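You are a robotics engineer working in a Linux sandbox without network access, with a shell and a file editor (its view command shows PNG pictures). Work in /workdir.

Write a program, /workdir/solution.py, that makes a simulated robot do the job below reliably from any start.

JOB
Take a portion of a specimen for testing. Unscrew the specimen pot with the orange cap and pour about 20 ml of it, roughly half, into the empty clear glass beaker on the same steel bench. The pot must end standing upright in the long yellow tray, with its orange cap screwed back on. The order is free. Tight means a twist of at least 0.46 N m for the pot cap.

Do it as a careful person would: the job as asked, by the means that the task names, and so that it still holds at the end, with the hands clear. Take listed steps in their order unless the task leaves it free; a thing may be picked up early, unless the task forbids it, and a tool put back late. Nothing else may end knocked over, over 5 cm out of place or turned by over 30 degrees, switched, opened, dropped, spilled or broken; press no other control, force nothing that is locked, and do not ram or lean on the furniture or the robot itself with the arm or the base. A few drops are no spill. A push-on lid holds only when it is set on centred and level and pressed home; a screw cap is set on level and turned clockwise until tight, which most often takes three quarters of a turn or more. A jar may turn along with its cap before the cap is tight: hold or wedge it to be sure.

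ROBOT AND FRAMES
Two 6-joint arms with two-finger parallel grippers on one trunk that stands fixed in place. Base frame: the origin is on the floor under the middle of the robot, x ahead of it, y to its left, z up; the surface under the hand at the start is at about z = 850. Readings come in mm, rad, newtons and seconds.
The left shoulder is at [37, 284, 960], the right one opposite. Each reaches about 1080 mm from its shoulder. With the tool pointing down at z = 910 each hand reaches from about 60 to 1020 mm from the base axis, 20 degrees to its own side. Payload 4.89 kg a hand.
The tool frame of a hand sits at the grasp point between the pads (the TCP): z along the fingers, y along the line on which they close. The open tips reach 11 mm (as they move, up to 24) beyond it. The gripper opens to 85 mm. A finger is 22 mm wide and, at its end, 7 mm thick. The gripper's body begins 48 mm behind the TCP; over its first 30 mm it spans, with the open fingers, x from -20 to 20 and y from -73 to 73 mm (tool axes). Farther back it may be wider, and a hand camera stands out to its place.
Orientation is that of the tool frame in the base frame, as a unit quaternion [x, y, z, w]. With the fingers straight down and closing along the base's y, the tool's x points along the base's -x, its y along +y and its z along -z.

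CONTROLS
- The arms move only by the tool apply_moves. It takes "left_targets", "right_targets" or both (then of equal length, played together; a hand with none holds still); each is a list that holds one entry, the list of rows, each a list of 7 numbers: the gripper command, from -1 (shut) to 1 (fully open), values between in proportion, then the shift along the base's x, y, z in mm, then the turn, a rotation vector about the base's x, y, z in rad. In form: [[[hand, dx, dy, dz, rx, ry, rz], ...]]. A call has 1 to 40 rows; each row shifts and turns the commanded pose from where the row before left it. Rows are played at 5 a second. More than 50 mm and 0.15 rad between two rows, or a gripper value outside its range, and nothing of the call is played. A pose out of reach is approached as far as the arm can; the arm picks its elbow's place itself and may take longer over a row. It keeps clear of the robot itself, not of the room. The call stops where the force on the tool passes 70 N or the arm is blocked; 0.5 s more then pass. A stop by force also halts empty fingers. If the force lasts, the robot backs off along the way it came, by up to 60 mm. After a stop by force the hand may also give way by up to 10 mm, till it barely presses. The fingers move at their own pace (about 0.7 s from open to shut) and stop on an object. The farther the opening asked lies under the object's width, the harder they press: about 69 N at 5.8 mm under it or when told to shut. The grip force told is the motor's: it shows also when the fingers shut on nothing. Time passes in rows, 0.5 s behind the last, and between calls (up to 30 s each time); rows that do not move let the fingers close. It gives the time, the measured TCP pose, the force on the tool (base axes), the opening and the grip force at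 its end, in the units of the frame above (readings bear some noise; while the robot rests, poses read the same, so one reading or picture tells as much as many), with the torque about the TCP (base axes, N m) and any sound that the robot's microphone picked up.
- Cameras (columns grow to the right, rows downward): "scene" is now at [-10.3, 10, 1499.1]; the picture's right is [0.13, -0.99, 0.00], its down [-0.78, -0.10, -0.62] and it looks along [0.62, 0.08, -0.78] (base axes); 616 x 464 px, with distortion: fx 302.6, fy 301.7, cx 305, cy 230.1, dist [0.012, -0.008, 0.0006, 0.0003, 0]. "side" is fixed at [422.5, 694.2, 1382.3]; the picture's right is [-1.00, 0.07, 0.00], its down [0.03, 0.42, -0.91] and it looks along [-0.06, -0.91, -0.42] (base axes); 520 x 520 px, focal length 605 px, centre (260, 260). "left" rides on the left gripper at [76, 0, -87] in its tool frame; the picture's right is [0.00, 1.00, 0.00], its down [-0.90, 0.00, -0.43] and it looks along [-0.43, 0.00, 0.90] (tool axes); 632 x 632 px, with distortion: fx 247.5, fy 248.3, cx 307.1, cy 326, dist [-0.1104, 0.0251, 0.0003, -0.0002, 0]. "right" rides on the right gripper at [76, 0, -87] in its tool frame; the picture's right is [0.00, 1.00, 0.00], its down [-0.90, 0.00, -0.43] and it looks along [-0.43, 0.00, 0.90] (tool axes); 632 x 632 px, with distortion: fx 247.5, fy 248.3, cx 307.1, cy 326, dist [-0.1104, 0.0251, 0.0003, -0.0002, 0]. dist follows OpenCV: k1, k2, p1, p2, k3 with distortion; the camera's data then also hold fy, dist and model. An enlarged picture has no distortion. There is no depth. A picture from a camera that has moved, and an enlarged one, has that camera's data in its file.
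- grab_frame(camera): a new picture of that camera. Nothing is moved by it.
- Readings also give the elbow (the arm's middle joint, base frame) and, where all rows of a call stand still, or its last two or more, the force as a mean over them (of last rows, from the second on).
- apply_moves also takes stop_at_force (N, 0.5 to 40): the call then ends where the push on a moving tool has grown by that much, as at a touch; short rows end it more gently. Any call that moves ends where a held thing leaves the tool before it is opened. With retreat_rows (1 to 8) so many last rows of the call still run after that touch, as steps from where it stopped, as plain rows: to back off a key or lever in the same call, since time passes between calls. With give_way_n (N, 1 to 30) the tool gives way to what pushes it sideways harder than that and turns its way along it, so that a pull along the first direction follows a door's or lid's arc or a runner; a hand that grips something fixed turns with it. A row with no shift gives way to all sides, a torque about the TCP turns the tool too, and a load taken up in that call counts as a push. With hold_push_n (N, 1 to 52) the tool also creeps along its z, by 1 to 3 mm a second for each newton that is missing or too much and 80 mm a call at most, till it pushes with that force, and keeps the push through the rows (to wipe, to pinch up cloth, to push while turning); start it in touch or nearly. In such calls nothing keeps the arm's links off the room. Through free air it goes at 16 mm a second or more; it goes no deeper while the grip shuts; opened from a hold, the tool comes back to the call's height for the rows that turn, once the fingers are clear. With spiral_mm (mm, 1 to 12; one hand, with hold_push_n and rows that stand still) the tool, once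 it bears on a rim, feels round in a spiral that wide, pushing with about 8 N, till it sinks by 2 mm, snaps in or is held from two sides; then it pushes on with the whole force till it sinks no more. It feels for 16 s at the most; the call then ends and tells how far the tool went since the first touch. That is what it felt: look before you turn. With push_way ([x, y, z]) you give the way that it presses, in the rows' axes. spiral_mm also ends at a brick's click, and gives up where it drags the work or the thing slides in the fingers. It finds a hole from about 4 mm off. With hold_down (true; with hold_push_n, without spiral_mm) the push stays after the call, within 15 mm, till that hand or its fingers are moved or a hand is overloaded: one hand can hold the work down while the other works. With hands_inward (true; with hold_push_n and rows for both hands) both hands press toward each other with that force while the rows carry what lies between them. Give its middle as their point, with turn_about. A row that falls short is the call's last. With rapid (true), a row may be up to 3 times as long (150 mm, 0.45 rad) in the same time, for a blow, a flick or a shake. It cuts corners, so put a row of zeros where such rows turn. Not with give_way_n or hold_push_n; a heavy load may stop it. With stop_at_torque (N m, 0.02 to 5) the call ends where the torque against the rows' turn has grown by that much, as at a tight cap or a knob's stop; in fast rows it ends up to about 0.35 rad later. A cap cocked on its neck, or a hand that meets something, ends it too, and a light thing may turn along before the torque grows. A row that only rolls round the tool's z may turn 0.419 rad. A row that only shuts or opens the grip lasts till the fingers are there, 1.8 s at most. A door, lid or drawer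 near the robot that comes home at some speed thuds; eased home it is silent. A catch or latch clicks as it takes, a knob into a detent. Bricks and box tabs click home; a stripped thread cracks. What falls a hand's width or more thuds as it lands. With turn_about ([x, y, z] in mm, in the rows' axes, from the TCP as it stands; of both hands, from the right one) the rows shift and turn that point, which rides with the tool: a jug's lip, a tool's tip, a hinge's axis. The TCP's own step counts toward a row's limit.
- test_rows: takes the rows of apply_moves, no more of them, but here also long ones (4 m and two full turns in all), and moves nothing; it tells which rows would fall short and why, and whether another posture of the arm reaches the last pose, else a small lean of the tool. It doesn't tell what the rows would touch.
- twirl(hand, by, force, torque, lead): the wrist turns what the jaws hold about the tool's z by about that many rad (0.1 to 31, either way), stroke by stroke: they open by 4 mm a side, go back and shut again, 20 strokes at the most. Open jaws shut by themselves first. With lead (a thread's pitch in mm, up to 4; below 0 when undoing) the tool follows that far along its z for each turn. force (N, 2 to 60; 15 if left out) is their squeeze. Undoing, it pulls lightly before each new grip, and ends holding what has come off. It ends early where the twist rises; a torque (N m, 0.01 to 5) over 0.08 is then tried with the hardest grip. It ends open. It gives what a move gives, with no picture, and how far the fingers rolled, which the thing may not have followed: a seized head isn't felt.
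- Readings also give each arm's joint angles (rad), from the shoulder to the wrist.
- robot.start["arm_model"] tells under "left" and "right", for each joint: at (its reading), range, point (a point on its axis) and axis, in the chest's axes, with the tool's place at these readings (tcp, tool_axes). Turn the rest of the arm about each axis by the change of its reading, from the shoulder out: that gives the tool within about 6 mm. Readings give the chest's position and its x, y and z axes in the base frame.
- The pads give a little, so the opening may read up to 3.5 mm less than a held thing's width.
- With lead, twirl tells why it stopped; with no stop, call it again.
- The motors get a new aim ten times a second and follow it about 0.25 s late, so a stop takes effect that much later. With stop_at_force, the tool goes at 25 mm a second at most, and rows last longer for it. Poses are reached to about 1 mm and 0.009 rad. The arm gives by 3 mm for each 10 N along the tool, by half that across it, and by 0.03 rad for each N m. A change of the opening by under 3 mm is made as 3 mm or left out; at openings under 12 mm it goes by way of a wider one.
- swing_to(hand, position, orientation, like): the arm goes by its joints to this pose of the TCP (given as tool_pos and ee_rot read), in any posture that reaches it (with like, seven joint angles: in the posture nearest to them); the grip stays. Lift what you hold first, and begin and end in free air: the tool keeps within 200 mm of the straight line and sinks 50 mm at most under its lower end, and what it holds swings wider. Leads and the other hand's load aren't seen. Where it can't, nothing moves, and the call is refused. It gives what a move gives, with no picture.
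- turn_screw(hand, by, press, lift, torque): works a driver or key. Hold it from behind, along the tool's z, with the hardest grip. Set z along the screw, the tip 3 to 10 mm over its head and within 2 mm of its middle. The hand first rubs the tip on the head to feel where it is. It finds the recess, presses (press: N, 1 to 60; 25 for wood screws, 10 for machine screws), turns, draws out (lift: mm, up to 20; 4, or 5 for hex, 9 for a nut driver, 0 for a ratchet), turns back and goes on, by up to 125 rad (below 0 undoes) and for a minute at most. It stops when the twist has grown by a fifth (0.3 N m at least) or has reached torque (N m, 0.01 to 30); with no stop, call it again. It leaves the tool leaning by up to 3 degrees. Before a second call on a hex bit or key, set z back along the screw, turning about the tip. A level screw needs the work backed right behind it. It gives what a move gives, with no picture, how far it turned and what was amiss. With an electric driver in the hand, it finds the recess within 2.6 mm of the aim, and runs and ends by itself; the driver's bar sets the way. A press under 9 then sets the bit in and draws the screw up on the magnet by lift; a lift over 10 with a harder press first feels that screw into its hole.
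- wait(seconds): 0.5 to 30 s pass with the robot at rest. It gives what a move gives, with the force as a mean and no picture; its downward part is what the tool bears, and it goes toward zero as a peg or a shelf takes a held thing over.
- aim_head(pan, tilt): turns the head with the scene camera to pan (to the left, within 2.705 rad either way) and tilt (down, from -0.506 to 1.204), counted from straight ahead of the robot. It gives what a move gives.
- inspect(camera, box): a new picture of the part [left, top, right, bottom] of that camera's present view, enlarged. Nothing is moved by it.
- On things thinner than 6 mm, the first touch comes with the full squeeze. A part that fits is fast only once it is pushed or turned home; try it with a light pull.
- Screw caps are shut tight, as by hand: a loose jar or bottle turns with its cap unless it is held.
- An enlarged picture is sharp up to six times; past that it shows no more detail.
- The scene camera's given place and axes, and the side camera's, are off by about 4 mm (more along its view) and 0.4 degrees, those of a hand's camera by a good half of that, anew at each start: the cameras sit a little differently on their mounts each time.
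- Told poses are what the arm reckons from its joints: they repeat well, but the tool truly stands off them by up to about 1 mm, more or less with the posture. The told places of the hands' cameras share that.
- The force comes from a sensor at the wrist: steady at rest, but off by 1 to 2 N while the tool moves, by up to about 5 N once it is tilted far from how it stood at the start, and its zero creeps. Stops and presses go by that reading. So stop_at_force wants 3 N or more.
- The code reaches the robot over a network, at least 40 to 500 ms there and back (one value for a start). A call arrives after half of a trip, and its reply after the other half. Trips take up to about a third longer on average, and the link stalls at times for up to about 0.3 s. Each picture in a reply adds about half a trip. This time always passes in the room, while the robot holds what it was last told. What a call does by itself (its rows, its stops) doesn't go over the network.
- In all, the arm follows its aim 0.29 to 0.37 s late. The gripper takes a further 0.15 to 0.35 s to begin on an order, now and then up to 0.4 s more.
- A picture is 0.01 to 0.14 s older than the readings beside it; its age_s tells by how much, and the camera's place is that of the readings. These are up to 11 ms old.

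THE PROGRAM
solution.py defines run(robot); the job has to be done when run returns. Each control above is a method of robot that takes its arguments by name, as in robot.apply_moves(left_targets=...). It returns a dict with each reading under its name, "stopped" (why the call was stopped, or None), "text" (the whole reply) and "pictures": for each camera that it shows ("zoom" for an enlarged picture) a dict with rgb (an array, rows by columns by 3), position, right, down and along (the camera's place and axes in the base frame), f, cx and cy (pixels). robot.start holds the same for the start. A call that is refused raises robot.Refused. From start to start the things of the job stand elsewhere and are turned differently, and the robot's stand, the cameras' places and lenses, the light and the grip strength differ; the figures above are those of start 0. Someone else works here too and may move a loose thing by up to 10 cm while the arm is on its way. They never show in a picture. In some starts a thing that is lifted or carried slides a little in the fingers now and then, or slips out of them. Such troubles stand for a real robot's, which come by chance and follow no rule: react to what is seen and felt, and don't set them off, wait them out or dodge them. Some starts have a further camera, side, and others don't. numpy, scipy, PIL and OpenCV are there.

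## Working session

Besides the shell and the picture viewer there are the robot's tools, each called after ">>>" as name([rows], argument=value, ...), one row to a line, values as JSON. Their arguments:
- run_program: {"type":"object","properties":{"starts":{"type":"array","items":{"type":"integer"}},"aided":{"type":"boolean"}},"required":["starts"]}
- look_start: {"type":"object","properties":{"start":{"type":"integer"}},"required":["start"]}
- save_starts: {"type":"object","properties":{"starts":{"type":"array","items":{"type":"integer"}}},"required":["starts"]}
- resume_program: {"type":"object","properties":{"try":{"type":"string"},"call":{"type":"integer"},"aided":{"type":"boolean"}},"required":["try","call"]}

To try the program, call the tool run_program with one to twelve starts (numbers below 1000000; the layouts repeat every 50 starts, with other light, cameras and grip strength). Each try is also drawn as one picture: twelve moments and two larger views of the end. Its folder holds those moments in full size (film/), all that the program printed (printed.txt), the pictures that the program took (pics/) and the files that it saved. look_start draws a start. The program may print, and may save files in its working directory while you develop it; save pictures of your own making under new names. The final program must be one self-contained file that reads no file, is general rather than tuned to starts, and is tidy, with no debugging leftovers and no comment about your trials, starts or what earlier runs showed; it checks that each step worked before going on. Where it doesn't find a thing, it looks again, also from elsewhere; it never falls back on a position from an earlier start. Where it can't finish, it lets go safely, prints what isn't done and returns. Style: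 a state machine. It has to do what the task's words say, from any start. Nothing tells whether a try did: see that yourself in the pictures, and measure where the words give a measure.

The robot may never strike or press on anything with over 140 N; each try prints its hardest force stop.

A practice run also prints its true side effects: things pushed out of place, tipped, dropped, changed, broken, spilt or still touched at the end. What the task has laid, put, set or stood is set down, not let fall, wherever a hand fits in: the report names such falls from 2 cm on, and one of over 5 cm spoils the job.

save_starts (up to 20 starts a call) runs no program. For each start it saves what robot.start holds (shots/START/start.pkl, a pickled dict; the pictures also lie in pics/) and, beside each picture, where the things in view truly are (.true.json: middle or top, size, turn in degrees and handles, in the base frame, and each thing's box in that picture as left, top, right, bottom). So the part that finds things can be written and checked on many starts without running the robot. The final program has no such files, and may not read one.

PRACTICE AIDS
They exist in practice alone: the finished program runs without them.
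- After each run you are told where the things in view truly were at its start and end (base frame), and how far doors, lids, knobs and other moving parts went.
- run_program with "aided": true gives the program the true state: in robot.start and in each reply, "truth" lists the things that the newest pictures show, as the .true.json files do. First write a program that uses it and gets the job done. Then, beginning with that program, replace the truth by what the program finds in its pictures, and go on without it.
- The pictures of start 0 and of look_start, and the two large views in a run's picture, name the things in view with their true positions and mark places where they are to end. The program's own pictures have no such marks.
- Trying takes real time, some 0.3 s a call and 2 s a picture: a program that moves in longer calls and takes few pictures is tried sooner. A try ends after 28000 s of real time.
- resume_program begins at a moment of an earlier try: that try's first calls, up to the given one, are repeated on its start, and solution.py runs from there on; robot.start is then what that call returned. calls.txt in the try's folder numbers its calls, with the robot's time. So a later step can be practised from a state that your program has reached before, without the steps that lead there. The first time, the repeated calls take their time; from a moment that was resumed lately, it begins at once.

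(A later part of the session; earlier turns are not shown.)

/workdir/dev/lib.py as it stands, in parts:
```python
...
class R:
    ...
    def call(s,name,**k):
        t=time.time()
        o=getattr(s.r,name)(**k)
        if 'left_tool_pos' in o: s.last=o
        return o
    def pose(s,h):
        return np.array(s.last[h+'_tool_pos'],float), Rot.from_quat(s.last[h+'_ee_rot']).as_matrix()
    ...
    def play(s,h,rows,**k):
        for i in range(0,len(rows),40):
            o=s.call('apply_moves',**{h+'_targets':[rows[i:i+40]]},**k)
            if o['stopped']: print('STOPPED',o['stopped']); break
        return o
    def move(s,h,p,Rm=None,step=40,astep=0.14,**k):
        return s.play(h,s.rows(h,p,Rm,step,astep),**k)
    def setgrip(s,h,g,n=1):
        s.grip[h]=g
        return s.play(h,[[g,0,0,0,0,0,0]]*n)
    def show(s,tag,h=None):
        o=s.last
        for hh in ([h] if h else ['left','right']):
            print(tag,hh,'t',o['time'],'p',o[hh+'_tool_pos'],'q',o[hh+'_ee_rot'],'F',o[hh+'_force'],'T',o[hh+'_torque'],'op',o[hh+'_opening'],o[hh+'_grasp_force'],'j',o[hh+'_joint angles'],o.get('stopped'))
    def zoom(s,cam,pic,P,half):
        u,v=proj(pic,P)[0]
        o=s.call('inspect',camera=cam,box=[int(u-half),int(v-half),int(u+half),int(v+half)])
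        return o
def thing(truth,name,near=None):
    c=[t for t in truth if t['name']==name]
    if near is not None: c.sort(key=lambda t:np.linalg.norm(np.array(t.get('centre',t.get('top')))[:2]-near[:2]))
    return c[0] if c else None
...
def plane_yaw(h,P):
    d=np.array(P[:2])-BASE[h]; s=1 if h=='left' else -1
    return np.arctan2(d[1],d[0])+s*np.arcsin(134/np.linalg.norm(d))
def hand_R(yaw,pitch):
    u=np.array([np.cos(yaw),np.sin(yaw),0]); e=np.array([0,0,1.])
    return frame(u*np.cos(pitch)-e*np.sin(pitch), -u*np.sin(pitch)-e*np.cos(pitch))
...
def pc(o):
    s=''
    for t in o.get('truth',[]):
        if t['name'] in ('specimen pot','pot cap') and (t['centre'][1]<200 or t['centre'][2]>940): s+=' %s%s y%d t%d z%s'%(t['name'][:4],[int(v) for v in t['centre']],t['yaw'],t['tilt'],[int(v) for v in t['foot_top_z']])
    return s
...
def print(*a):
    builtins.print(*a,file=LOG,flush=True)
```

View /workdir/view/a.png

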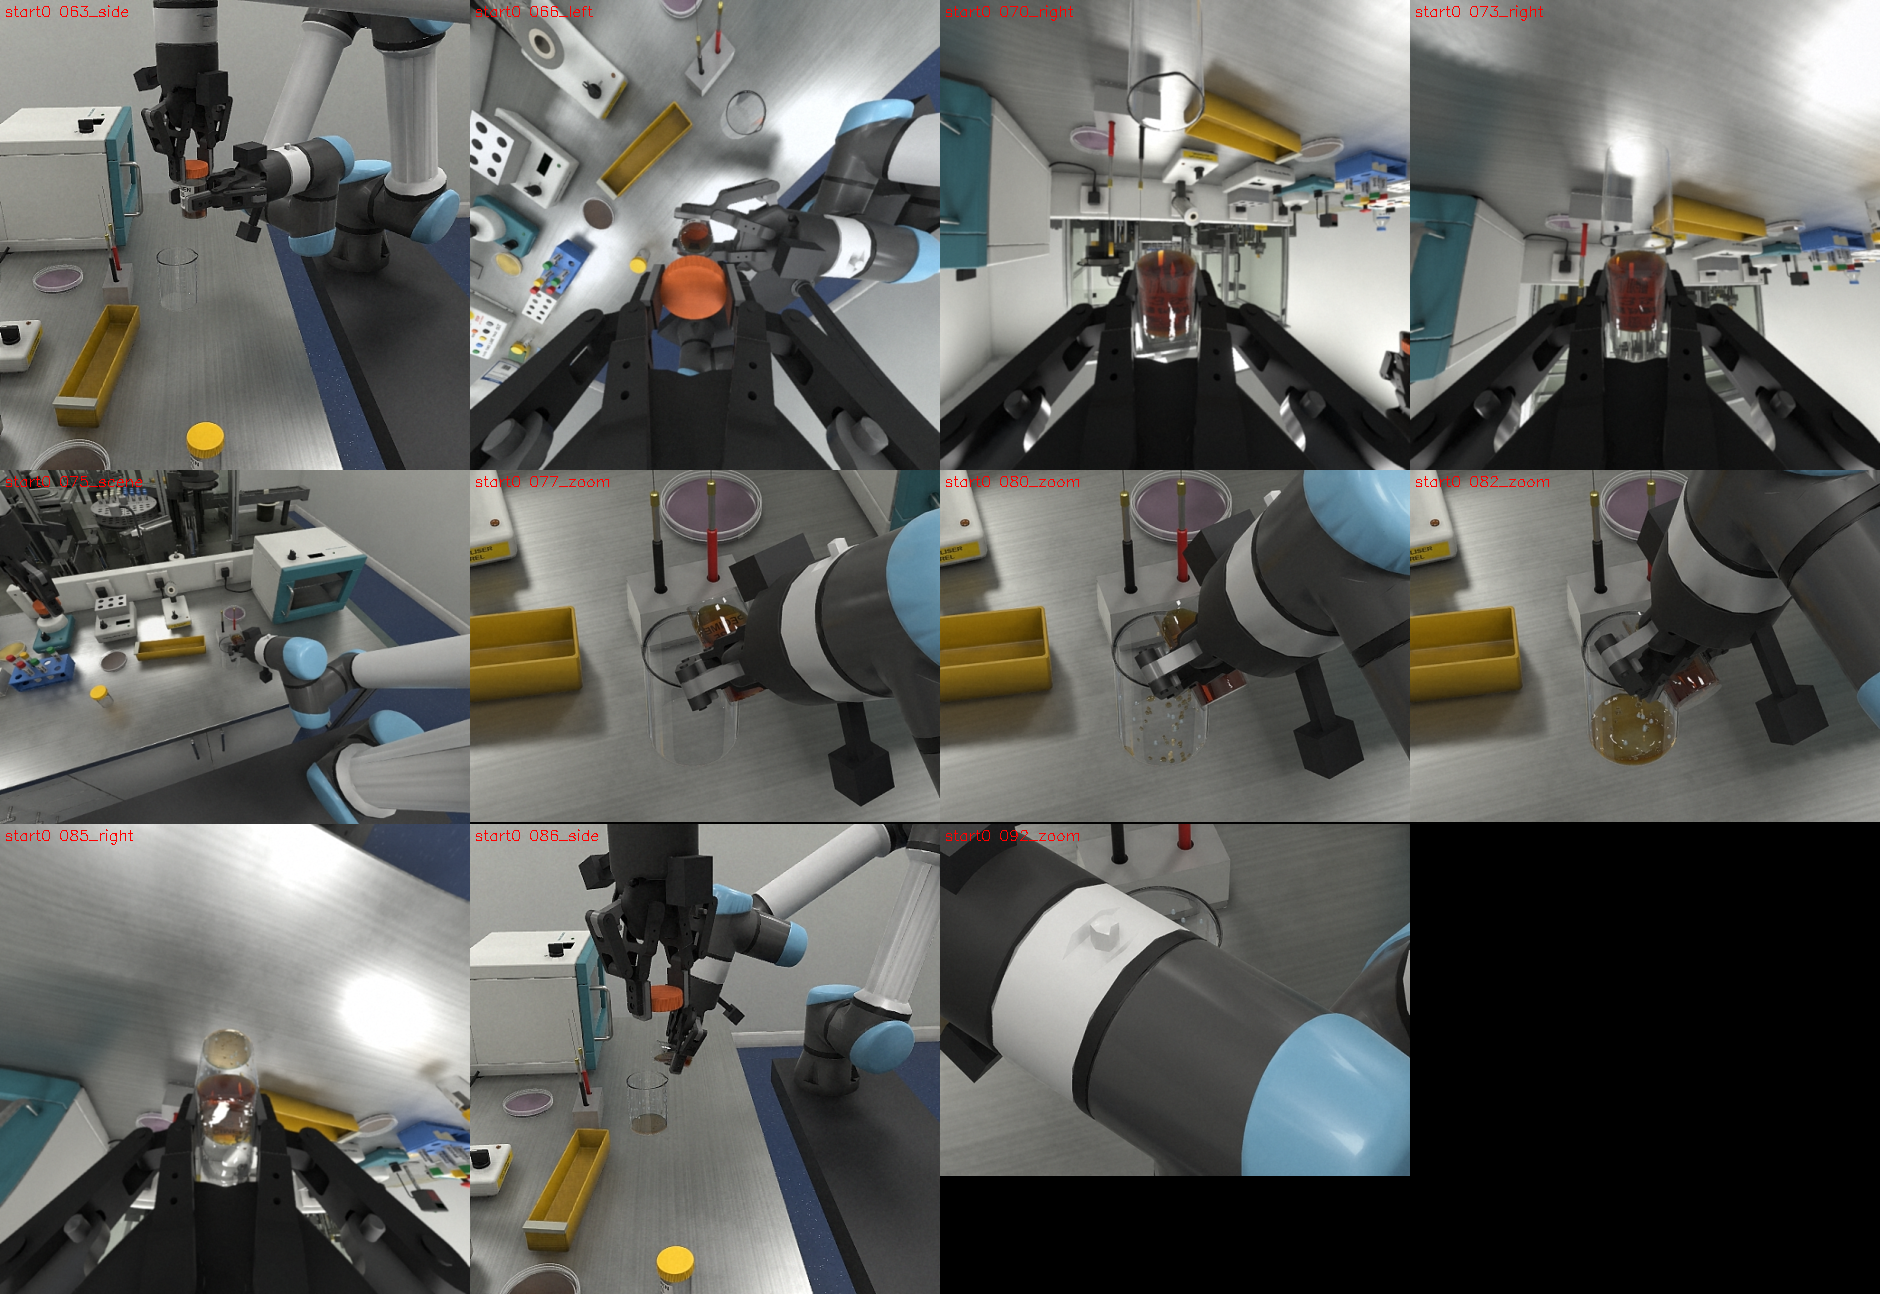

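```bash
cd /workdir; cat >> dev/lib.py <<'E'
def inhand(r,h,name):
    p,Rm=r.pose(h)
    c=[t for t in r.last.get('truth',[]) if t['name']==name and np.linalg.norm(np.array(t['centre'])-p)<60]
    if not c: return name[:4]+' unseen'
    t=c[0]
    ax=-Rm[:,0] if name[0]=='s' else -Rm[:,2]
    return '%s %s tilt %d (hand %.1f) yaw %d'%(name[:4],np.round(Rm.T@(np.array(t['centre'])-p),1).tolist(),t['tilt'],np.degrees(np.arccos(np.clip(ax[2],-1,1))),t['yaw'])
E
cat > dev/e5.py <<'E'
def run(robot):
    r=R(robot)
    r.grip={'left':-1,'right':-1}
    pl,Rl=r.pose('left'); pr,Rr=r.pose('right')
    r.call('grab_frame',camera='side')
    def lg(tag): print(tag,r.last['time'],inhand(r,'right','specimen pot'),'|',inhand(r,'left','pot cap'),r.last['right_opening'],r.last['right_grasp_force'],r.last['stopped'])
    lg('0')
    o=r.move('left',pl+[0,0,20],step=4,stop_at_force=8); lg('lift')
    o=r.move('left',pl+[0,0,60]); lg('up')
    o=r.move('left',pl+[0,200,60]); lg('away')
    for k in range(6):
        r.call('wait',seconds=4); lg('wait')
    for k in range(14):
        r.move('right',pr+[0,-60*(1-k%2),0],step=15); lg('move')
    a=plane_yaw('right',pr)
    for k in range(10):
        r.move('right',pr,hand_R(a,0.4*(1-k%2)),astep=0.06); lg('tilt')
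E
cat dev/lib.py dev/e5.py > solution.py
```

```text
(no output)
```

>>> resume_program(try="006_start0", call=50, aided=true)

```text
start 0: the program ran to its end; ended at 132 s after 34 calls; force stops 0; side effects: reject is still touched; reject/cap is still touched; picture: runs/008_start0/film.png
truly, at the start (base frame, mm): specimen pot middle [445.0, 50.0, 884.0], turned 90.0 degrees; lab beaker middle [463.0, -171.0, 897.0], turned -1.0 degrees; drip tray top [574.0, 14.0, 854.0], turned -99.0 degrees; pot cap middle [425.0, 230.0, 915.0], turned 90.0 degrees; incubator switch middle [650.0, -450.0, 1111.0], turned to 0.0 degrees (shut 0.0, open 90.0); wire loop middle [581.0, -222.0, 960.0], turned 90.0 degrees; wire loop middle [581.0, -178.0, 960.0], turned 90.0 degrees; tube cap middle [603.0, 366.0, 948.0], turned -66.0 degrees; tube cap middle [567.0, 402.0, 948.0], turned -99.0 degrees; specimen pot middle [425.0, 230.0, 884.0], turned 90.0 degrees; pot cap middle [445.0, 50.0, 915.0], turned 90.0 degrees; petri dish lid middle [585.0, 215.0, 861.0], turned -65.0 degrees; tube cap middle [567.0, 438.0, 948.0], turned -110.0 degrees; sample tube middle [603.0, 366.0, 903.0], turned -66.0 degrees; chocolate agar dish middle [585.0, 215.0, 857.0], turned -65.0 degrees; tube cap middle [603.0, 438.0, 948.0], turned -77.0 degrees
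truly, at the end (base frame, mm): specimen pot middle [428.0, -2.0, 1127.0], turned 106.0 degrees; lab beaker middle [463.0, -171.0, 897.0], turned -1.0 degrees; drip tray top [574.0, 14.0, 854.0], turned -99.0 degrees; pot cap middle [431.0, 200.0, 1219.0], turned 62.0 degrees; wire loop middle [581.0, -178.0, 960.0], turned 90.0 degrees; yellow drip tray middle [574.0, 15.0, 871.0], turned -99.0 degrees; pot cap middle [425.0, 230.0, 915.0], turned 90.0 degrees; wire loop middle [581.0, -222.0, 960.0], turned 90.0 degrees; specimen pot middle [425.0, 230.0, 884.0], turned 90.0 degrees; loop stand middle [575.0, -200.0, 872.0], turned -90.0 degrees; steriliser switch middle [715.0, -20.0, 897.0], turned to 0.0 degrees (shut 0.0, open 90.0); tube cap middle [603.0, 366.0, 948.0], turned -66.0 degrees; petri dish lid middle [585.0, 215.0, 861.0], turned -65.0 degrees; tube cap middle [567.0, 402.0, 948.0], turned -99.0 degrees; chocolate agar dish middle [585.0, 215.0, 857.0], turned -65.0 degrees; tube cap middle [567.0, 438.0, 948.0], turned -110.0 degrees
truly, parts that move: incubator switch turns from 0 (shut) to 90 (open) degrees: 0 at the start, 0 to 0 on the way, 0 at the end; steriliser switch turns from 0 (shut) to 90 (open) degrees: 0 at the start, 0 to 0 on the way, 0 at the end; block heater switch turns from 0 (shut) to 90 (open) degrees: 0 at the start, 0 to 0 on the way, 0 at the end
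```

```bash
cd /workdir; d=runs/008_start0; cut -c1-250 $d/log.txt
```

```text
0 55.0 spec [-4.6, 0.1, -1.0] tilt 0 (hand 0.2) yaw 106 | pot  [-0.5, 0.1, 8.7] tilt 0 (hand 0.2) yaw 62 32.9 68.8 None
lift 56.9 spec [-4.8, 0.6, -0.9] tilt 0 (hand 0.2) yaw 106 | pot  [0.0, -0.4, 9.0] tilt 0 (hand 0.1) yaw 62 32.9 68.0 None
up 57.9 spec [-4.7, 0.5, -1.0] tilt 0 (hand 0.2) yaw 106 | pot  [-0.3, -0.3, 8.7] tilt 0 (hand 0.1) yaw 62 32.9 68.2 None
away 59.9 spec [-4.7, -0.2, -1.5] tilt 0 (hand 0.2) yaw 106 | pot  [-0.2, -0.6, 8.8] tilt 0 (hand 0.1) yaw 62 32.9 68.5 None
wait 64.5 spec [-4.7, 0.6, -0.9] tilt 0 (hand 0.2) yaw 106 | pot  [0.1, -0.0, 8.6] tilt 0 (hand 0.1) yaw 62 32.9 68.6 None
wait 69.2 spec [-4.7, 0.6, -0.9] tilt 0 (hand 0.2) yaw 106 | pot  [0.2, -0.1, 8.6] tilt 0 (hand 0.1) yaw 62 32.9 68.7 None
wait 73.9 spec [-4.7, 0.6, -0.9] tilt 0 (hand 0.2) yaw 106 | pot  [0.2, -0.1, 8.6] tilt 0 (hand 0.1) yaw 62 32.9 69.0 None
wait 78.5 spec [-4.7, 0.6, -0.9] tilt 0 (hand 0.2) yaw 106 | pot  [0.2, -0.1, 8.7] tilt 0 (hand 0.1) yaw 62 32.9 69.2 None
wait 83.2 spec [-4.7, 0.6, -0.9] tilt 0 (hand 0.3) yaw 106 | pot  [0.2, -0.1, 8.6] tilt 0 (hand 0.1) yaw 62 32.9 68.7 None
wait 87.8 spec [-4.7, 0.6, -0.9] tilt 0 (hand 0.2) yaw 106 | pot  [0.2, -0.1, 8.7] tilt 0 (hand 0.1) yaw 62 32.9 68.6 None
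move 89.4 spec [-4.5, -0.4, -1.3] tilt 0 (hand 0.2) yaw 106 | pot  [0.2, -0.1, 8.6] tilt 0 (hand 0.1) yaw 62 32.9 69.0 None
move 90.9 spec [-4.9, 0.4, -1.1] tilt 0 (hand 0.2) yaw 106 | pot  [0.1, -0.2, 8.7] tilt 0 (hand 0.1) yaw 62 32.9 68.9 None
move 92.5 spec [-5.2, 0.3, -1.4] tilt 0 (hand 0.2) yaw 106 | pot  [0.1, -0.0, 8.6] tilt 0 (hand 0.1) yaw 62 32.9 68.7 None
move 94.0 spec [-4.8, -0.2, -1.1] tilt 0 (hand 0.2) yaw 106 | pot  [0.1, -0.0, 8.6] tilt 0 (hand 0.1) yaw 62 32.9 68.5 None
move 95.8 spec [-5.3, -0.5, -1.3] tilt 0 (hand 0.2) yaw 106 | pot  [0.2, -0.1, 8.6] tilt 0 (hand 0.1) yaw 62 32.9 68.3 None
move 97.6 spec [-4.9, -0.0, -1.5] tilt 0 (hand 0.3) yaw 106 | pot  [0.1, -0.0, 8.6] tilt 0 (hand 0.1) yaw 62 32.9 68.8 None
move 99.3 spec [-4.3, -0.4, -1.6] tilt 0 (hand 0.2) yaw 106 | pot  [0.2, 0.0, 8.7] tilt 0 (hand 0.1) yaw 62 32.9 68.8 None
move 101.1 spec [-5.4, -0.2, -1.4] tilt 0 (hand 0.2) yaw 106 | pot  [0.1, -0.0, 8.6] tilt 0 (hand 0.1) yaw 62 32.9 68.8 None
move 102.6 spec [-5.1, -0.2, -1.5] tilt 0 (hand 0.2) yaw 106 | pot  [0.1, -0.0, 8.6] tilt 0 (hand 0.1) yaw 62 32.9 68.4 None
move 104.2 spec [-4.7, -0.2, -1.3] tilt 0 (hand 0.3) yaw 106 | pot  [0.1, -0.0, 8.7] tilt 0 (hand 0.1) yaw 62 32.9 68.4 None
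move 105.8 spec [-4.5, 0.2, -1.6] tilt 0 (hand 0.2) yaw 106 | pot  [0.2, -0.1, 8.6] tilt 0 (hand 0.1) yaw 62 32.9 68.4 None
move 107.3 spec [-5.1, 0.4, -1.4] tilt 0 (hand 0.2) yaw 106 | pot  [0.2, -0.1, 8.7] tilt 0 (hand 0.1) yaw 62 32.9 68.4 None
move 109.1 spec [-5.1, 0.3, -1.6] tilt 0 (hand 0.2) yaw 106 | pot  [0.2, -0.1, 8.7] tilt 0 (hand 0.1) yaw 62 32.9 68.6 None
move 110.7 spec [-4.4, -0.4, -1.5] tilt 0 (hand 0.2) yaw 106 | pot  [0.1, -0.1, 8.7] tilt 0 (hand 0.1) yaw 62 32.9 68.7 None
tilt 112.8 spec [-5.2, 0.1, -1.5] tilt 23 (hand 23.0) yaw 108 | pot  [0.1, -0.0, 8.6] tilt 0 (hand 0.1) yaw 62 32.9 68.8 None
tilt 115.0 spec [-4.9, -0.4, -1.4] tilt 0 (hand 0.5) yaw 106 | pot  [0.1, -0.0, 8.6] tilt 0 (hand 0.1) yaw 62 32.9 68.4 None
tilt 117.2 spec [-5.0, 0.4, -1.1] tilt 23 (hand 22.7) yaw 107 | pot  [0.1, -0.0, 8.6] tilt 0 (hand 0.1) yaw 62 32.9 68.6 None
tilt 119.3 spec [-5.2, 0.3, -1.2] tilt 1 (hand 0.5) yaw 106 | pot  [0.1, -0.0, 8.6] tilt 0 (hand 0.1) yaw 62 32.9 68.4 None
tilt 121.5 spec [-4.6, 0.1, -1.5] tilt 23 (hand 22.7) yaw 108 | pot  [0.1, -0.0, 8.6] tilt 0 (hand 0.1) yaw 62 32.9 68.7 None
tilt 123.6 spec [-4.9, 0.5, -1.6] tilt 0 (hand 0.2) yaw 106 | pot  [0.2, 0.0, 8.6] tilt 0 (hand 0.1) yaw 62 32.9 68.6 None
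tilt 125.8 spec [-4.7, 0.2, -1.4] tilt 24 (hand 23.3) yaw 108 | pot  [0.1, -0.0, 8.6] tilt 0 (hand 0.1) yaw 62 32.9 68.6 None
tilt 128.0 spec [-5.1, 0.3, -0.9] tilt 0 (hand 0.2) yaw 106 | pot  [0.1, -0.0, 8.6] tilt 0 (hand 0.1) yaw 62 32.9 68.4 None
tilt 130.1 spec [-5.4, 0.0, -1.0] tilt 23 (hand 22.7) yaw 107 | pot  [0.2, -0.1, 8.6] tilt 0 (hand 0.1) yaw 62 32.9 68.6 None
tilt 132.3 spec [-5.7, -0.2, -3.7] tilt 2 (hand 0.4) yaw 106 | pot  [0.1, -0.0, 8.7] tilt 0 (hand 0.1) yaw 62 32.9 68.5 None
```

```bash
cd /workdir; cat > dev/e6.py <<'E'
def run(robot):
    r=R(robot)
    T=robot.start['truth']
    def get(name,near):
        for cam in (None,'scene','side'):
            if cam: r.last['truth']=r.r.grab_frame(camera=cam)['truth']
            c=thing(r.last['truth'],name,np.array(near))
            if c and np.linalg.norm(np.array(c.get('centre',c.get('top')))[:2]-near[:2])<(300 if name in('lab beaker','drip tray') else 120): return c
    r.call('aim_head',pan=0.0,tilt=0.9)
    sp=r.call('grab_frame',camera='scene'); r.last['truth']=sp['truth']; sp=sp['pictures']['scene']
    r.zoom('scene',sp,[450,-30,880],150)
    pot=min([t for t in r.last['truth'] if t['name']=='specimen pot'],key=lambda t:t['centre'][1]); P=np.array(pot['centre'])
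    B=np.array(get('lab beaker',np.array([400,-120,0]))['centre'])
    H,C=('left','right') if B[1]<-20 else ('right','left'); sg=1 if H=='right' else -1
    print('holder',H,P,B)
    state={'prev':''}
    call0=r.call
    def call(name,**k):
        o=call0(name,**k)
        if 'left_tool_pos' in o:
            th={t['name']:t['centre'] if 'centre' in t else t['top'] for t in o['truth'] if t['name'] in('lab beaker','drip tray')}
            snd=[l for l in o['text'].split('\n') if 'sound' in l or 'hear' in l]
            print('  ',o['time'],state.get('tag'),inhand(r,H,'specimen pot'),'|',inhand(r,C,'pot cap'),'op',o[H+'_opening'],o[C+'_opening'],list(th.values()),snd,o['stopped'] or '')
        return o
    r.call=call
    def tag(t): state['tag']=t
    S=np.array([390,0,1170.]); ya=sg*np.radians(58); u=np.array([np.cos(ya),np.sin(ya),0])
    tag('park'); r.move(H,[420,-sg*260,1230])
    r.move(C,[P[0],P[1],1220]); r.grip[C]=0.55
    tag('above'); r.move(C,[P[0],P[1],1010])
    o=r.call('grab_frame',camera=C); r.last['truth']=o['truth']
    P=np.array(get('specimen pot',P)['centre']); r.zoom(C,o['pictures'][C],[P[0],P[1],918],70)
    r.move(C,[P[0],P[1],965]); 
    P2=np.array(get('specimen pot',P)['centre']); print('pot',P,P2)
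    r.move(C,[P2[0],P2[1],965]); r.move(C,[P2[0],P2[1],925],step=15,stop_at_force=15)
    tag('grip'); r.setgrip(C,-1); r.show('grip',C)
    cp=r.call('grab_frame',camera=C)['pictures'][C]; r.zoom(C,cp,r.pose(C)[0]-[0,0,10],65)
    tag('lift')
    for z in (945,985,1060,1160): r.move(C,[P2[0],P2[1],z],step=25)
    if r.last[C+'_opening']<30: r.call('grab_frame',camera=C); return
    tag('carry'); r.move(C,S+[0,0,45.5],step=25)
    tag('holder'); r.move(H,S-140*u+[0,0,96],hand_R(ya,0)); r.move(H,S-80*u+[0,0,96],hand_R(ya,0)); r.show('look',H)
    for k,psi in enumerate((ya,ya+sg*np.pi/2,ya-sg*np.pi/2)):
        tag('gauge'); 
        if k==2: r.move(C,S+[0,0,45.5],hand_R(ya,np.pi/2))
        r.move(C,S+[0,0,45.5],hand_R(psi,np.pi/2))
        if k==0: hp=r.call('grab_frame',camera=H)['pictures'][H]
        r.zoom(H,hp,S+[0,0,8],75)
    if r.last[C+'_opening']<30: r.call('grab_frame',camera=C); return
    tag('hold'); r.move(H,S-80*u); r.move(H,S,hand_R(ya,0),step=20); r.setgrip(H,-1); r.show('hold')
    r.setgrip(C,0.25); sj=1 if C=='left' else -1
    rho=sj*r.last[C+'_joint angles'][-1]; n=int(abs(-2.9-rho)/0.35)+1
    r.play(C,[[0.25,0,0,0,0,0,(-2.9-rho)/n]]*n); r.setgrip(C,-1)
    tag('unscrew')
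    r.play(C,[[-1,0,0,0,0,0,0.08]]*5); r.show('break')
    r.play(C,[[-1,0,0,0.3*3/6.28,0,0,0.3]]*18); r.show('undone',C)
    pl,Rl=r.pose(C)
    o=r.move(C,pl+[0,0,20],step=4,stop_at_force=8)
    if o['stopped']: return
    r.move(C,pl+[0,0,60]); r.play(C,[[-1,0,0,0,0,0,-0.29]]*10)
    def sideview():
        tag('side')
        v=np.array([np.cos(ya),-np.sin(ya),0])
        r.move(C,S-80*v+[0,0,110]); r.move(C,S-80*v+[0,0,86],hand_R(-ya,0)); r.move(C,S-80*v+[0,0,86],hand_R(-ya,0))
        p=r.call('grab_frame',camera=C)['pictures'][C]; r.zoom(C,p,S+[0,0,5],75); r.zoom(C,p,r.pose(C)[0]+10*v,65)
        own()
    def own():
        p=r.call('grab_frame',camera=H)['pictures'][H]; r.zoom(H,p,r.pose(H)[0],85)
    sideview()
    tag('tobeaker')
    r.move(C,r.pose(C)[0]+[-30,sg*80,20])
    B=np.array(get('lab beaker',B)['centre']); B[2]=945
    a=plane_yaw(H,B); w=np.array([np.cos(a),np.sin(a),0]); lip=np.array([-38.2,0,17])
    def pose(th,extra=0):
        Rm=hand_R(a,np.radians(th))
        return B-10*w+[0,0,68*np.cos(np.radians(th))+10+extra]-Rm@lip,Rm
    r.move(H,*pose(25,110),step=20,astep=0.06); r.show('25',H)
    p=r.call('grab_frame',camera=H)['pictures'][H]; r.zoom(H,p,B,80)
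    B=np.array(get('lab beaker',B)['centre']); B[2]=945
    r.move(H,*pose(38),step=15,astep=0.04); r.show('38',H); own()
    tag('pour')
    for th in (50,60,68):
        r.move(H,*pose(th),step=5,astep=0.015)
    r.call('wait',seconds=3); own()
    tag('back')
    r.move(H,*pose(38),step=10,astep=0.06)
    r.move(H,*pose(25,110),step=20,astep=0.06)
    r.move(H,S,hand_R(ya,0),step=20,astep=0.06); r.move(H,S,hand_R(ya,0))
    sideview()
    tag('recap')
    pm=np.array(get('specimen pot',S)['centre']); dz=(pm-S)@u; tl=np.radians(get('specimen pot',S)['tilt'])*np.sign(dz)
    Rh=hand_R(ya,-tl); r.move(H,S+[0,0,4.5]-Rh@(hand_R(ya,0).T@(pm-S)),Rh); own()
    r.move(C,pl+[0,0,80],hand_R(-ya,np.pi/2)); rho=sj*r.last[C+'_joint angles'][-1]; n=int(abs(2.9-rho)/0.35)+1
    r.play(C,[[-1,0,0,0,0,0,(2.9-rho)/n]]*n)
    r.move(C,pl+[0,0,20],Rl);r.move(C,pl+[0,0,15],Rl)
    o=r.move(C,pl+[0,0,-6],Rl,step=2,stop_at_force=4); r.show('touch'); print(pl,pc(r.last))
    for k in range(10):
        o=r.play(C,[[-1,0,0,-0.145*3/6.28,0,0,-0.145]]*4,stop_at_torque=0.5)
        print(k,o[C+'_joint angles'][-1],o[C+'_tool_pos'][2],o[C+'_force'],o[C+'_torque'][2],pc(o))
        if o['stopped']: break
E
cat dev/lib.py dev/e6.py > solution.py
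```

```text
(no output)
```

>>> run_program(starts=[1,5], aided=true)

```text
start 1: the program ran to its end; ended at 126 s after 91 calls; force stops 0; side effects: reject is still touched; reject/cap is still touched; picture: runs/009_start1/film.png
truly, at the start (base frame, mm): specimen pot middle [495.0, 100.0, 884.0], turned 90.0 degrees; lab beaker middle [368.0, -205.0, 897.0], turned 19.0 degrees; drip tray top [653.0, 34.0, 854.0], turned 109.0 degrees; pot cap middle [495.0, 100.0, 915.0], turned 90.0 degrees; pot cap middle [475.0, 280.0, 915.0], turned 90.0 degrees; wire loop middle [631.0, -172.0, 960.0], turned 90.0 degrees; wire loop middle [631.0, -128.0, 960.0], turned 90.0 degrees; incubator switch middle [700.0, -400.0, 1111.0], turned to 0.0 degrees (shut 0.0, open 90.0); specimen pot middle [475.0, 280.0, 884.0], turned 90.0 degrees; loop stand middle [625.0, -150.0, 872.0], turned -90.0 degrees; tube cap middle [653.0, 416.0, 948.0], turned -66.0 degrees; petri dish lid middle [635.0, 265.0, 861.0], turned -65.0 degrees; tube cap middle [617.0, 452.0, 948.0], turned -99.0 degrees; chocolate agar dish middle [635.0, 265.0, 857.0], turned -65.0 degrees
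truly, at the end (base frame, mm): specimen pot middle [390.0, 0.0, 1173.0], turned 122.0 degrees; lab beaker middle [368.0, -205.0, 897.0], turned 19.0 degrees; drip tray top [653.0, 34.0, 854.0], turned 109.0 degrees; pot cap middle [391.0, 0.0, 1210.0], turned 126.0 degrees; wire loop middle [631.0, -128.0, 960.0], turned 90.0 degrees; wire loop middle [631.0, -172.0, 960.0], turned 90.0 degrees; pot cap middle [475.0, 280.0, 915.0], turned 90.0 degrees; yellow drip tray middle [653.0, 33.0, 871.0], turned 109.0 degrees; loop stand middle [625.0, -150.0, 872.0], turned -90.0 degrees; specimen pot middle [475.0, 280.0, 884.0], turned 90.0 degrees
truly, parts that move: incubator switch turns from 0 (shut) to 90 (open) degrees: 0 at the start, 0 to 0 on the way, 0 at the end; steriliser switch turns from 0 (shut) to 90 (open) degrees: 0 at the start, 0 to 0 on the way, 0 at the end; block heater switch turns from 0 (shut) to 90 (open) degrees: 0 at the start, 0 to 0 on the way, 0 at the end; incubator door turns from 0 (shut) to 110 (open) degrees: 0 at the start, 0 to 0 on the way, 0 at the end

start 5: the program ran to its end; ended at 124 s after 91 calls; force stops 0; side effects: reject is still touched; reject/cap is still touched; picture: runs/009_start5/film.png
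truly, at the start (base frame, mm): specimen pot middle [495.0, 50.0, 884.0], turned 90.0 degrees; lab beaker middle [365.0, 18.0, 897.0], turned -35.0 degrees; drip tray top [636.0, 11.0, 854.0], turned 90.0 degrees; pot cap middle [475.0, 230.0, 915.0], turned 90.0 degrees; wire loop middle [631.0, -178.0, 960.0], turned 90.0 degrees; wire loop middle [632.0, -222.0, 960.0], turned 90.0 degrees; specimen pot middle [475.0, 230.0, 884.0], turned 90.0 degrees; pot cap middle [495.0, 50.0, 915.0], turned 90.0 degrees; incubator switch middle [700.0, -450.0, 1111.0], turned to 0.0 degrees (shut 0.0, open 90.0); tube cap middle [617.0, 402.0, 948.0], turned -99.0 degrees; tube cap middle [653.0, 366.0, 948.0], turned -66.0 degrees; loop stand middle [625.0, -200.0, 872.0], turned -90.0 degrees; tube cap middle [617.0, 438.0, 948.0], turned -110.0 degrees; petri dish lid middle [635.0, 215.0, 861.0], turned -65.0 degrees; tube cap middle [653.0, 438.0, 948.0], turned -77.0 degrees; sample tube middle [617.0, 402.0, 903.0], turned -99.0 degrees
truly, at the end (base frame, mm): specimen pot middle [389.0, 1.0, 1173.0], turned 58.0 degrees; lab beaker middle [365.0, 18.0, 897.0], turned -35.0 degrees; drip tray top [636.0, 11.0, 854.0], turned 90.0 degrees; pot cap middle [390.0, 0.0, 1210.0], turned 56.0 degrees; pot cap middle [475.0, 230.0, 915.0], turned 90.0 degrees; wire loop middle [631.0, -178.0, 960.0], turned 90.0 degrees; specimen pot middle [475.0, 230.0, 884.0], turned 90.0 degrees; yellow drip tray middle [636.0, 10.0, 871.0], turned 90.0 degrees; wire loop middle [632.0, -222.0, 960.0], turned 90.0 degrees; loop stand middle [625.0, -200.0, 872.0], turned -90.0 degrees; petri dish lid middle [635.0, 215.0, 861.0], turned -65.0 degrees
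truly, parts that move: incubator switch turns from 0 (shut) to 90 (open) degrees: 0 at the start, 0 to 0 on the way, 0 at the end; incubator door turns from 0 (shut) to 110 (open) degrees: 0 at the start, 0 to 0 on the way, 0 at the end; steriliser switch turns from 0 (shut) to 90 (open) degrees: 0 at the start, 0 to 0 on the way, 0 at the end; block heater switch turns from 0 (shut) to 90 (open) degrees: 0 at the start, 0 to 0 on the way, 0 at the end
```

```bash
cd /workdir; ls runs; cut -c1-200 runs/009_start1/log.txt | sed 's/\[\[.*\]\] \[\]//'
```

```text
003_start0
004_start0
005_start0
006_start0
007_start0
008_start0
009_start1
009_start5
holder left [495. 100. 884.] [ 368. -205.  897.]
   3.0 park spec unseen | pot  unseen op 85.2 85.2  
   5.3 park spec unseen | pot  unseen op 85.2 85.2  
   7.2 above spec unseen | pot  unseen op 85.2 66.5  
   8.6 above spec unseen | pot  [-0.8, -0.2, 49.2] tilt 0 (hand 0.2) yaw 90 op 85.2 66.5  
pot [495. 100. 884.] [495. 100. 884.]
   9.6 above spec unseen | pot  [-0.1, 0.4, 50.3] tilt 0 (hand 0.0) yaw 90 op 85.2 66.5  
   11.9 above spec unseen | pot  [0.3, 0.4, 10.1] tilt 0 (hand 0.0) yaw 90 op 85.2 66.5  
   14.1 grip spec unseen | pot  [0.3, 0.4, 10.2] tilt 0 (hand 0.0) yaw 90 op 85.2 41.5  
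grip right t 14.1 p [495.3, 99.6, 925.2] q [-0.001, 1.0, 0.0, 0.0] F [-0.5, -0.2, 0.2] T [0.02, -0.06, 0.01] op 41.5 62.7 j [0.675, 0.513, 0.0, 1.487, 1.998, 1.571, 0.674] None
   15.3 lift spec unseen | pot  [0.6, 0.3, 11.0] tilt 0 (hand 0.0) yaw 90 op 85.2 41.5  
   16.5 lift spec unseen | pot  [0.3, 0.3, 10.8] tilt 0 (hand 0.0) yaw 90 op 85.2 41.5  
   18.0 lift spec unseen | pot  [0.5, 0.3, 10.2] tilt 0 (hand 0.0) yaw 90 op 85.2 41.5  
   19.5 lift spec unseen | pot  [0.6, 0.7, 10.5] tilt 0 (hand 0.2) yaw 90 op 85.2 41.5  
   21.7 carry spec unseen | pot  [0.8, -0.4, 10.5] tilt 0 (hand 0.0) yaw 90 op 85.2 41.5  
   25.1 holder spec unseen | pot  [1.0, 0.4, 10.5] tilt 0 (hand 0.0) yaw 90 op 85.2 41.5  
   26.3 holder spec unseen | pot  [0.9, -0.6, 10.5] tilt 0 (hand 0.0) yaw 90 op 85.2 41.5  
look left t 26.3 p [347.1, 67.8, 1266.2] q [0.346, 0.618, -0.345, 0.616] F [1.3, -0.4, 1.1] T [0.09, 0.06, -0.2] op 85.2 0.0 j [0.072, -0.433, 0.0, 2.478, 3.611, 0.62, -0.002] None
   28.6 gauge spec unseen | pot  [0.4, 0.1, 10.4] tilt 0 (hand 0.1) yaw 32 op 85.2 41.5  
   32.0 gauge spec unseen | pot  [0.2, -0.4, 10.7] tilt 0 (hand 0.2) yaw -48 op 85.2 41.5  
   34.9 gauge spec unseen | pot  [0.7, 0.0, 10.9] tilt 0 (hand 0.2) yaw 32 op 85.2 41.5  
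   38.0 gauge spec unseen | pot  [0.5, -0.0, 11.3] tilt 0 (hand 0.0) yaw 122 op 85.2 41.5  
   39.5 hold spec unseen | pot  [0.4, -0.1, 11.2] tilt 0 (hand 0.0) yaw 122 op 85.2 41.5  
   41.0 hold spec [-4.9, -0.9, 0.9] tilt 0 (hand 0.0) yaw 122 | pot  [0.4, -0.0, 11.0] tilt 0 (hand 0.0) yaw 122 op 85.2 41.5  
   42.8 hold spec [-4.8, 0.2, 1.4] tilt 0 (hand 0.1) yaw 122 | pot  [0.1, -0.5, 11.1] tilt 0 (hand 0.2) yaw 122 op 32.9 41.5  
hold left t 42.8 p [390.1, 0.1, 1170.2] q [0.345, 0.617, -0.345, 0.618] F [-0.9, -0.9, 0.9] T [0.07, 0.02, -0.24] op 32.9 63.9 j [0.34, 0.065, 0.0, 2.435, 4.07, 0.894, -0.002] None
hold right t 42.8 p [390.8, -0.5, 1216.1] q [-0.276, 0.961, 0.0, 0.002] F [3.0, 0.5, -0.7] T [0.03, -0.05, -0.01] op 41.5 62.9 j [0.651, 0.075, 0.0, 1.307, 1.384, 1.573, 0.091] None
   44.1 hold spec [-4.1, -0.3, 1.3] tilt 0 (hand 0.0) yaw 122 | pot  [-0.5, -0.9, 11.0] tilt 0 (hand 0.2) yaw 122 op 32.9 52.8  
   46.7 hold spec [-4.1, -0.3, 1.3] tilt 0 (hand 0.0) yaw 122 | pot  [0.2, 0.8, 11.2] tilt 0 (hand 0.4) yaw 122 op 32.9 52.8  
   48.9 hold spec [-4.4, 0.6, 0.9] tilt 0 (hand 0.0) yaw 122 | pot  [0.3, 0.4, 11.1] tilt 0 (hand 0.5) yaw 122 op 32.9 41.3  
   50.6 unscrew spec [-4.4, 0.6, 1.0] tilt 0 (hand 0.1) yaw 123 | pot  [0.9, 0.1, 11.2] tilt 0 (hand 0.6) yaw 144 op 32.9 41.3  
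break left t 50.6 p [390.0, 0.5, 1169.6] q [0.342, 0.619, -0.341, 0.619] F [0.7, -0.6, 1.2] T [0.13, 0.02, 0.08] op 32.9 63.2 j [0.346, 0.065, 0.0, 2.436, 4.072, 0.908, -0.002] None
break right t 50.6 p [390.6, -0.8, 1216.2] q [0.8, 0.6, 0.001, 0.005] F [1.4, -0.1, 2.7] T [0.0, 0.05, -0.3] op 41.3 62.9 j [0.653, 0.075, 0.0, 1.306, 1.382, 1.58, 2.508] None
   55.0 unscrew spec [-4.4, 0.3, 1.5] tilt 0 (hand 0.0) yaw 122 | pot  [0.7, -0.2, 10.9] tilt 0 (hand 0.4) yaw 95 op 32.9 41.3  
undone right t 55.0 p [390.4, -0.4, 1218.9] q [0.979, 0.206, -0.001, 0.003] F [-0.6, -0.2, 2.2] T [-0.05, 0.02, -0.02] op 41.3 63.7 j [0.653, 0.08, 0.0, 1.292, 1.367, 1.576, -2.906] None
   56.7 unscrew spec [-4.0, 0.3, 1.5] tilt 0 (hand 0.1) yaw 122 | pot  [1.0, 0.0, 11.6] tilt 0 (hand 0.3) yaw 94 op 32.9 41.3  
   57.9 unscrew spec [-4.0, 0.4, 1.5] tilt 0 (hand 0.1) yaw 122 | pot  [-0.1, -0.1, 11.9] tilt 0 (hand 0.4) yaw 94 op 32.9 41.3  
   60.8 unscrew spec [-4.0, 0.3, 1.5] tilt 0 (hand 0.1) yaw 122 | pot  [0.1, 0.1, 12.1] tilt 0 (hand 0.3) yaw -72 op 32.9 41.3  
   61.9 side spec [-4.0, 0.3, 1.4] tilt 0 (hand 0.1) yaw 122 | pot  [0.8, 0.5, 11.3] tilt 0 (hand 0.3) yaw -72 op 32.9 41.3  
   65.1 side spec [-4.1, 0.1, 1.6] tilt 0 (hand 0.2) yaw 122 | pot  [0.5, -0.3, 11.8] tilt 89 (hand 89.8) yaw -32 op 32.9 41.3  
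   66.0 side spec [-4.1, 0.2, 1.6] tilt 0 (hand 0.2) yaw 122 | pot  [0.1, 0.1, 11.5] tilt 90 (hand 90.1) yaw -33 op 32.9 41.3  
   68.0 tobeaker spec [-4.1, 0.2, 1.6] tilt 0 (hand 0.2) yaw 122 | pot  [0.0, 0.0, 12.0] tilt 90 (hand 90.0) yaw -32 op 32.9 41.3  
   70.9 tobeaker spec [-4.5, 0.2, 1.4] tilt 25 (hand 24.8) yaw 128 | pot  [0.0, -0.1, 11.2] tilt 90 (hand 90.0) yaw -32 op 32.9 41.3  
25 left t 70.9 p [342.9, -171.6, 1098.5] q [0.373, 0.755, -0.238, 0.483] F [2.0, -0.4, 1.2] T [0.13, 0.2, -0.22] op 32.9 63.7 j [0.92, 0.218, 0.0, 2.098, 3.454, 1.574, 0.0] None
   73.5 tobeaker spec [-5.3, 0.6, -1.2] tilt 34 (hand 38.1) yaw 128 | pot  [0.0, 0.0, 11.2] tilt 90 (hand 90.0) yaw -32 op 32.9 41.3  
38 left t 73.5 p [340.1, -167.5, 989.1] q [0.399, 0.806, -0.193, 0.393] F [1.7, -0.7, 1.1] T [0.15, 0.2, -0.13] op 32.9 63.4 j [0.92, 0.326, 0.0, 2.128, 3.36, 1.574, 0.0] None
   77.3 pour spec [-4.5, 0.1, -1.6] tilt 46 (hand 50.1) yaw 128 | pot  [0.0, -0.1, 11.2] tilt 90 (hand 90.0) yaw -32 op 32.9 41.3  
   80.5 pour spec [-5.4, 0.3, -1.1] tilt 56 (hand 59.9) yaw 127 | pot  [0.0, -0.1, 11.2] tilt 90 (hand 90.0) yaw -32 op 32.9 41.3  
   83.2 pour spec [-4.2, 0.2, -0.8] tilt 65 (hand 68.3) yaw 128 | pot  [0.0, -0.1, 11.2] tilt 90 (hand 90.0) yaw -32 op 32.9 41.3  
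   86.8 pour spec [-4.2, 0.2, -0.8] tilt 65 (hand 68.3) yaw 128 | pot  [0.0, -0.1, 11.2] tilt 90 (hand 90.0) yaw -32 op 32.9 41.3  
   89.6 back spec [-4.9, 0.1, -1.7] tilt 34 (hand 38.1) yaw 128 | pot  [0.0, -0.1, 11.2] tilt 90 (hand 90.1) yaw -32 op 32.9 41.3  
   91.5 back spec [-4.9, 0.6, -0.6] tilt 21 (hand 24.7) yaw 127 | pot  [0.0, -0.1, 11.2] tilt 90 (hand 90.0) yaw -32 op 32.9 41.3  
   94.3 back spec [-4.7, 0.3, -1.4] tilt 4 (hand 0.4) yaw 122 | pot  [-0.0, 0.0, 11.2] tilt 90 (hand 89.9) yaw -32 op 32.9 41.3  
   95.2 back spec [-4.7, 0.3, -1.4] tilt 4 (hand 0.2) yaw 122 | pot  [-0.0, 0.0, 11.2] tilt 90 (hand 89.9) yaw -32 op 32.9 41.3  
   96.5 side spec [-4.8, 0.1, -1.2] tilt 4 (hand 0.2) yaw 122 | pot  [0.0, -0.3, 11.7] tilt 90 (hand 90.0) yaw -32 op 32.9 41.3  
   97.5 side spec [-4.8, 0.1, -1.2] tilt 4 (hand 0.2) yaw 122 | pot  [0.2, 0.0, 10.2] tilt 90 (hand 90.0) yaw -32 op 32.9 41.3  
   98.4 side spec [-4.7, 0.1, -1.2] tilt 4 (hand 0.2) yaw 122 | pot  [0.8, -0.1, 10.6] tilt 90 (hand 90.0) yaw -32 op 32.9 41.3  
   100.0 recap spec [-4.5, -0.3, -1.0] tilt 0 (hand 3.9) yaw 122 | pot  [0.8, -0.0, 10.5] tilt 90 (hand 90.1) yaw -32 op 32.9 41.3  
   103.5 recap spec [-4.5, 0.7, -1.0] tilt 0 (hand 3.9) yaw 122 | pot  [1.0, 0.2, 10.4] tilt 0 (hand 0.1) yaw -47 op 32.9 41.3  
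   105.8 recap spec [-4.4, -0.1, -1.0] tilt 0 (hand 3.9) yaw 122 | pot  [0.5, -0.2, 10.4] tilt 0 (hand 0.2) yaw 98 op 32.9 41.3  
   107.1 recap spec [-4.5, -0.1, -1.1] tilt 0 (hand 3.9) yaw 122 | pot  [0.5, 0.1, 11.0] tilt 1 (hand 0.6) yaw 99 op 32.9 41.3  
   108.1 recap spec [-4.4, -0.2, -1.0] tilt 0 (hand 3.9) yaw 122 | pot  [0.3, 0.3, 10.6] tilt 0 (hand 0.4) yaw 99 op 32.9 41.3  
   110.2 recap spec [-4.6, 0.1, -1.1] tilt 0 (hand 3.8) yaw 122 | pot  [0.3, 0.1, 10.0] tilt 0 (hand 0.4) yaw 99 op 32.9 41.3  stopped in row 8 (right 
STOPPED stopped in row 8 (right hand): the force on the tool changed by as much as was asked; the commanded pose now lies on the row's line, as far along as the tool got
touch left t 110.2 p [389.3, -0.7, 1168.3] q [0.352, 0.64, -0.332, 0.597] F [1.9, -0.9, 1.3] T [0.14, 0.08, -0.24] op 32.9 62.9 j [0.351, 0.005, 0.0, 2.436, 3.929, 0.913, -0.045] stopped in row 8 (rig
touch right t 110.2 p [390.7, -1.0, 1224.0] q [0.978, 0.207, -0.003, 0.001] F [0.1, 0.0, 0.3] T [0.01, -0.01, 0.01] op 41.3 61.0 j [0.648, 0.082, 0.0, 1.276, 1.353, 1.569, -2.909] stopped in row 8 (ri
[ 3.9040e+02 -4.0000e-01  1.2189e+03]  spec[389, 0, 1173] y122 t0 z[1139, 1207] pot [391, -1, 1214] y99 t0 z[1207, 1220]
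   111.8 recap spec [-4.7, 0.0, -1.0] tilt 0 (hand 3.9) yaw 122 | pot  [0.4, -0.2, 10.0] tilt 0 (hand 0.5) yaw 65 op 32.9 41.3  
0 -2.328 1224.0 [-0.3, 0.1, -0.5] -0.01  spec[389, 0, 1173] y122 t0 z[1139, 1207] pot [391, -1, 1214] y65 t0 z[1207, 1220]
   113.3 recap spec [-4.8, -0.0, -0.9] tilt 0 (hand 3.9) yaw 122 | pot  [0.8, 0.3, 9.8] tilt 0 (hand 0.5) yaw 32 op 32.9 41.3  
1 -1.754 1223.8 [0.2, 0.2, 0.9] -0.01  spec[389, 0, 1173] y122 t0 z[1139, 1207] pot [391, -2, 1214] y32 t0 z[1207, 1220]
   114.8 recap spec [-5.2, -0.1, -0.8] tilt 0 (hand 3.8) yaw 122 | pot  [0.7, -0.0, 10.6] tilt 0 (hand 0.6) yaw -1 op 32.9 41.3  
2 -1.173 1223.6 [0.3, -0.4, 2.6] 0.01  spec[389, 0, 1173] y122 t0 z[1139, 1207] pot [391, -1, 1213] y-1 t0 z[1206, 1220]
   116.4 recap spec [-5.1, -0.2, -1.4] tilt 0 (hand 3.9) yaw 122 | pot  [0.7, 0.3, 10.5] tilt 0 (hand 0.5) yaw -34 op 32.9 41.3  
3 -0.588 1223.5 [-0.1, -0.3, 2.9] 0.03  spec[389, 0, 1173] y122 t0 z[1139, 1207] pot [390, -1, 1213] y-34 t0 z[1206, 1220]
   117.9 recap spec [-4.5, -0.1, -1.7] tilt 0 (hand 4.0) yaw 122 | pot  [0.4, -0.1, 10.2] tilt 1 (hand 0.7) yaw -67 op 32.9 41.3  
4 -0.016 1222.2 [-0.6, 2.0, -0.4] 0.01  spec[389, 0, 1173] y122 t0 z[1139, 1208] pot [390, -1, 1212] y-67 t1 z[1205, 1219]
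   119.5 recap spec [-4.7, -0.0, -0.9] tilt 0 (hand 3.9) yaw 122 | pot  [0.2, 0.3, 10.1] tilt 1 (hand 0.5) yaw -101 op 32.9 41.3  
5 0.569 1222.1 [0.1, 0.7, -0.6] -0.01  spec[389, 0, 1173] y122 t0 z[1139, 1207] pot [390, 0, 1212] y-101 t1 z[1205, 1219]
   121.0 recap spec [-4.7, 0.1, -0.8] tilt 0 (hand 3.9) yaw 122 | pot  [0.4, 0.0, 10.3] tilt 0 (hand 0.5) yaw -134 op 32.9 41.3  
6 1.15 1221.3 [0.1, 0.4, 0.3] 0.0  spec[389, 0, 1173] y122 t0 z[1139, 1207] pot [390, 0, 1211] y-134 t0 z[1204, 1218]
   122.5 recap spec [-4.6, -0.0, -0.9] tilt 0 (hand 3.9) yaw 122 | pot  [0.6, 0.1, 10.4] tilt 0 (hand 0.4) yaw -167 op 32.9 41.3  
7 1.737 1220.4 [0.0, 0.4, -0.2] -0.01  spec[389, 0, 1173] y122 t0 z[1139, 1207] pot [390, 0, 1210] y-167 t0 z[1203, 1217]
   124.1 recap spec [-4.8, 0.4, -0.6] tilt 1 (hand 4.0) yaw 122 | pot  [0.6, 0.3, 9.9] tilt 0 (hand 0.4) yaw 160 op 32.9 41.3  
8 2.313 1220.9 [-1.9, 0.2, 0.3] 0.02  spec[390, 0, 1173] y122 t1 z[1139, 1207] pot [391, 0, 1211] y160 t0 z[1204, 1217]
   125.6 recap spec [-4.7, 0.3, -0.8] tilt 1 (hand 4.0) yaw 122 | pot  [0.9, -0.0, 10.0] tilt 0 (hand 0.2) yaw 126 op 32.9 41.3  
9 2.896 1220.0 [-2.9, 0.2, 0.1] 0.01  spec[390, 0, 1173] y122 t1 z[1139, 1207] pot [391, 0, 1210] y126 t0 z[1203, 1216]
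```

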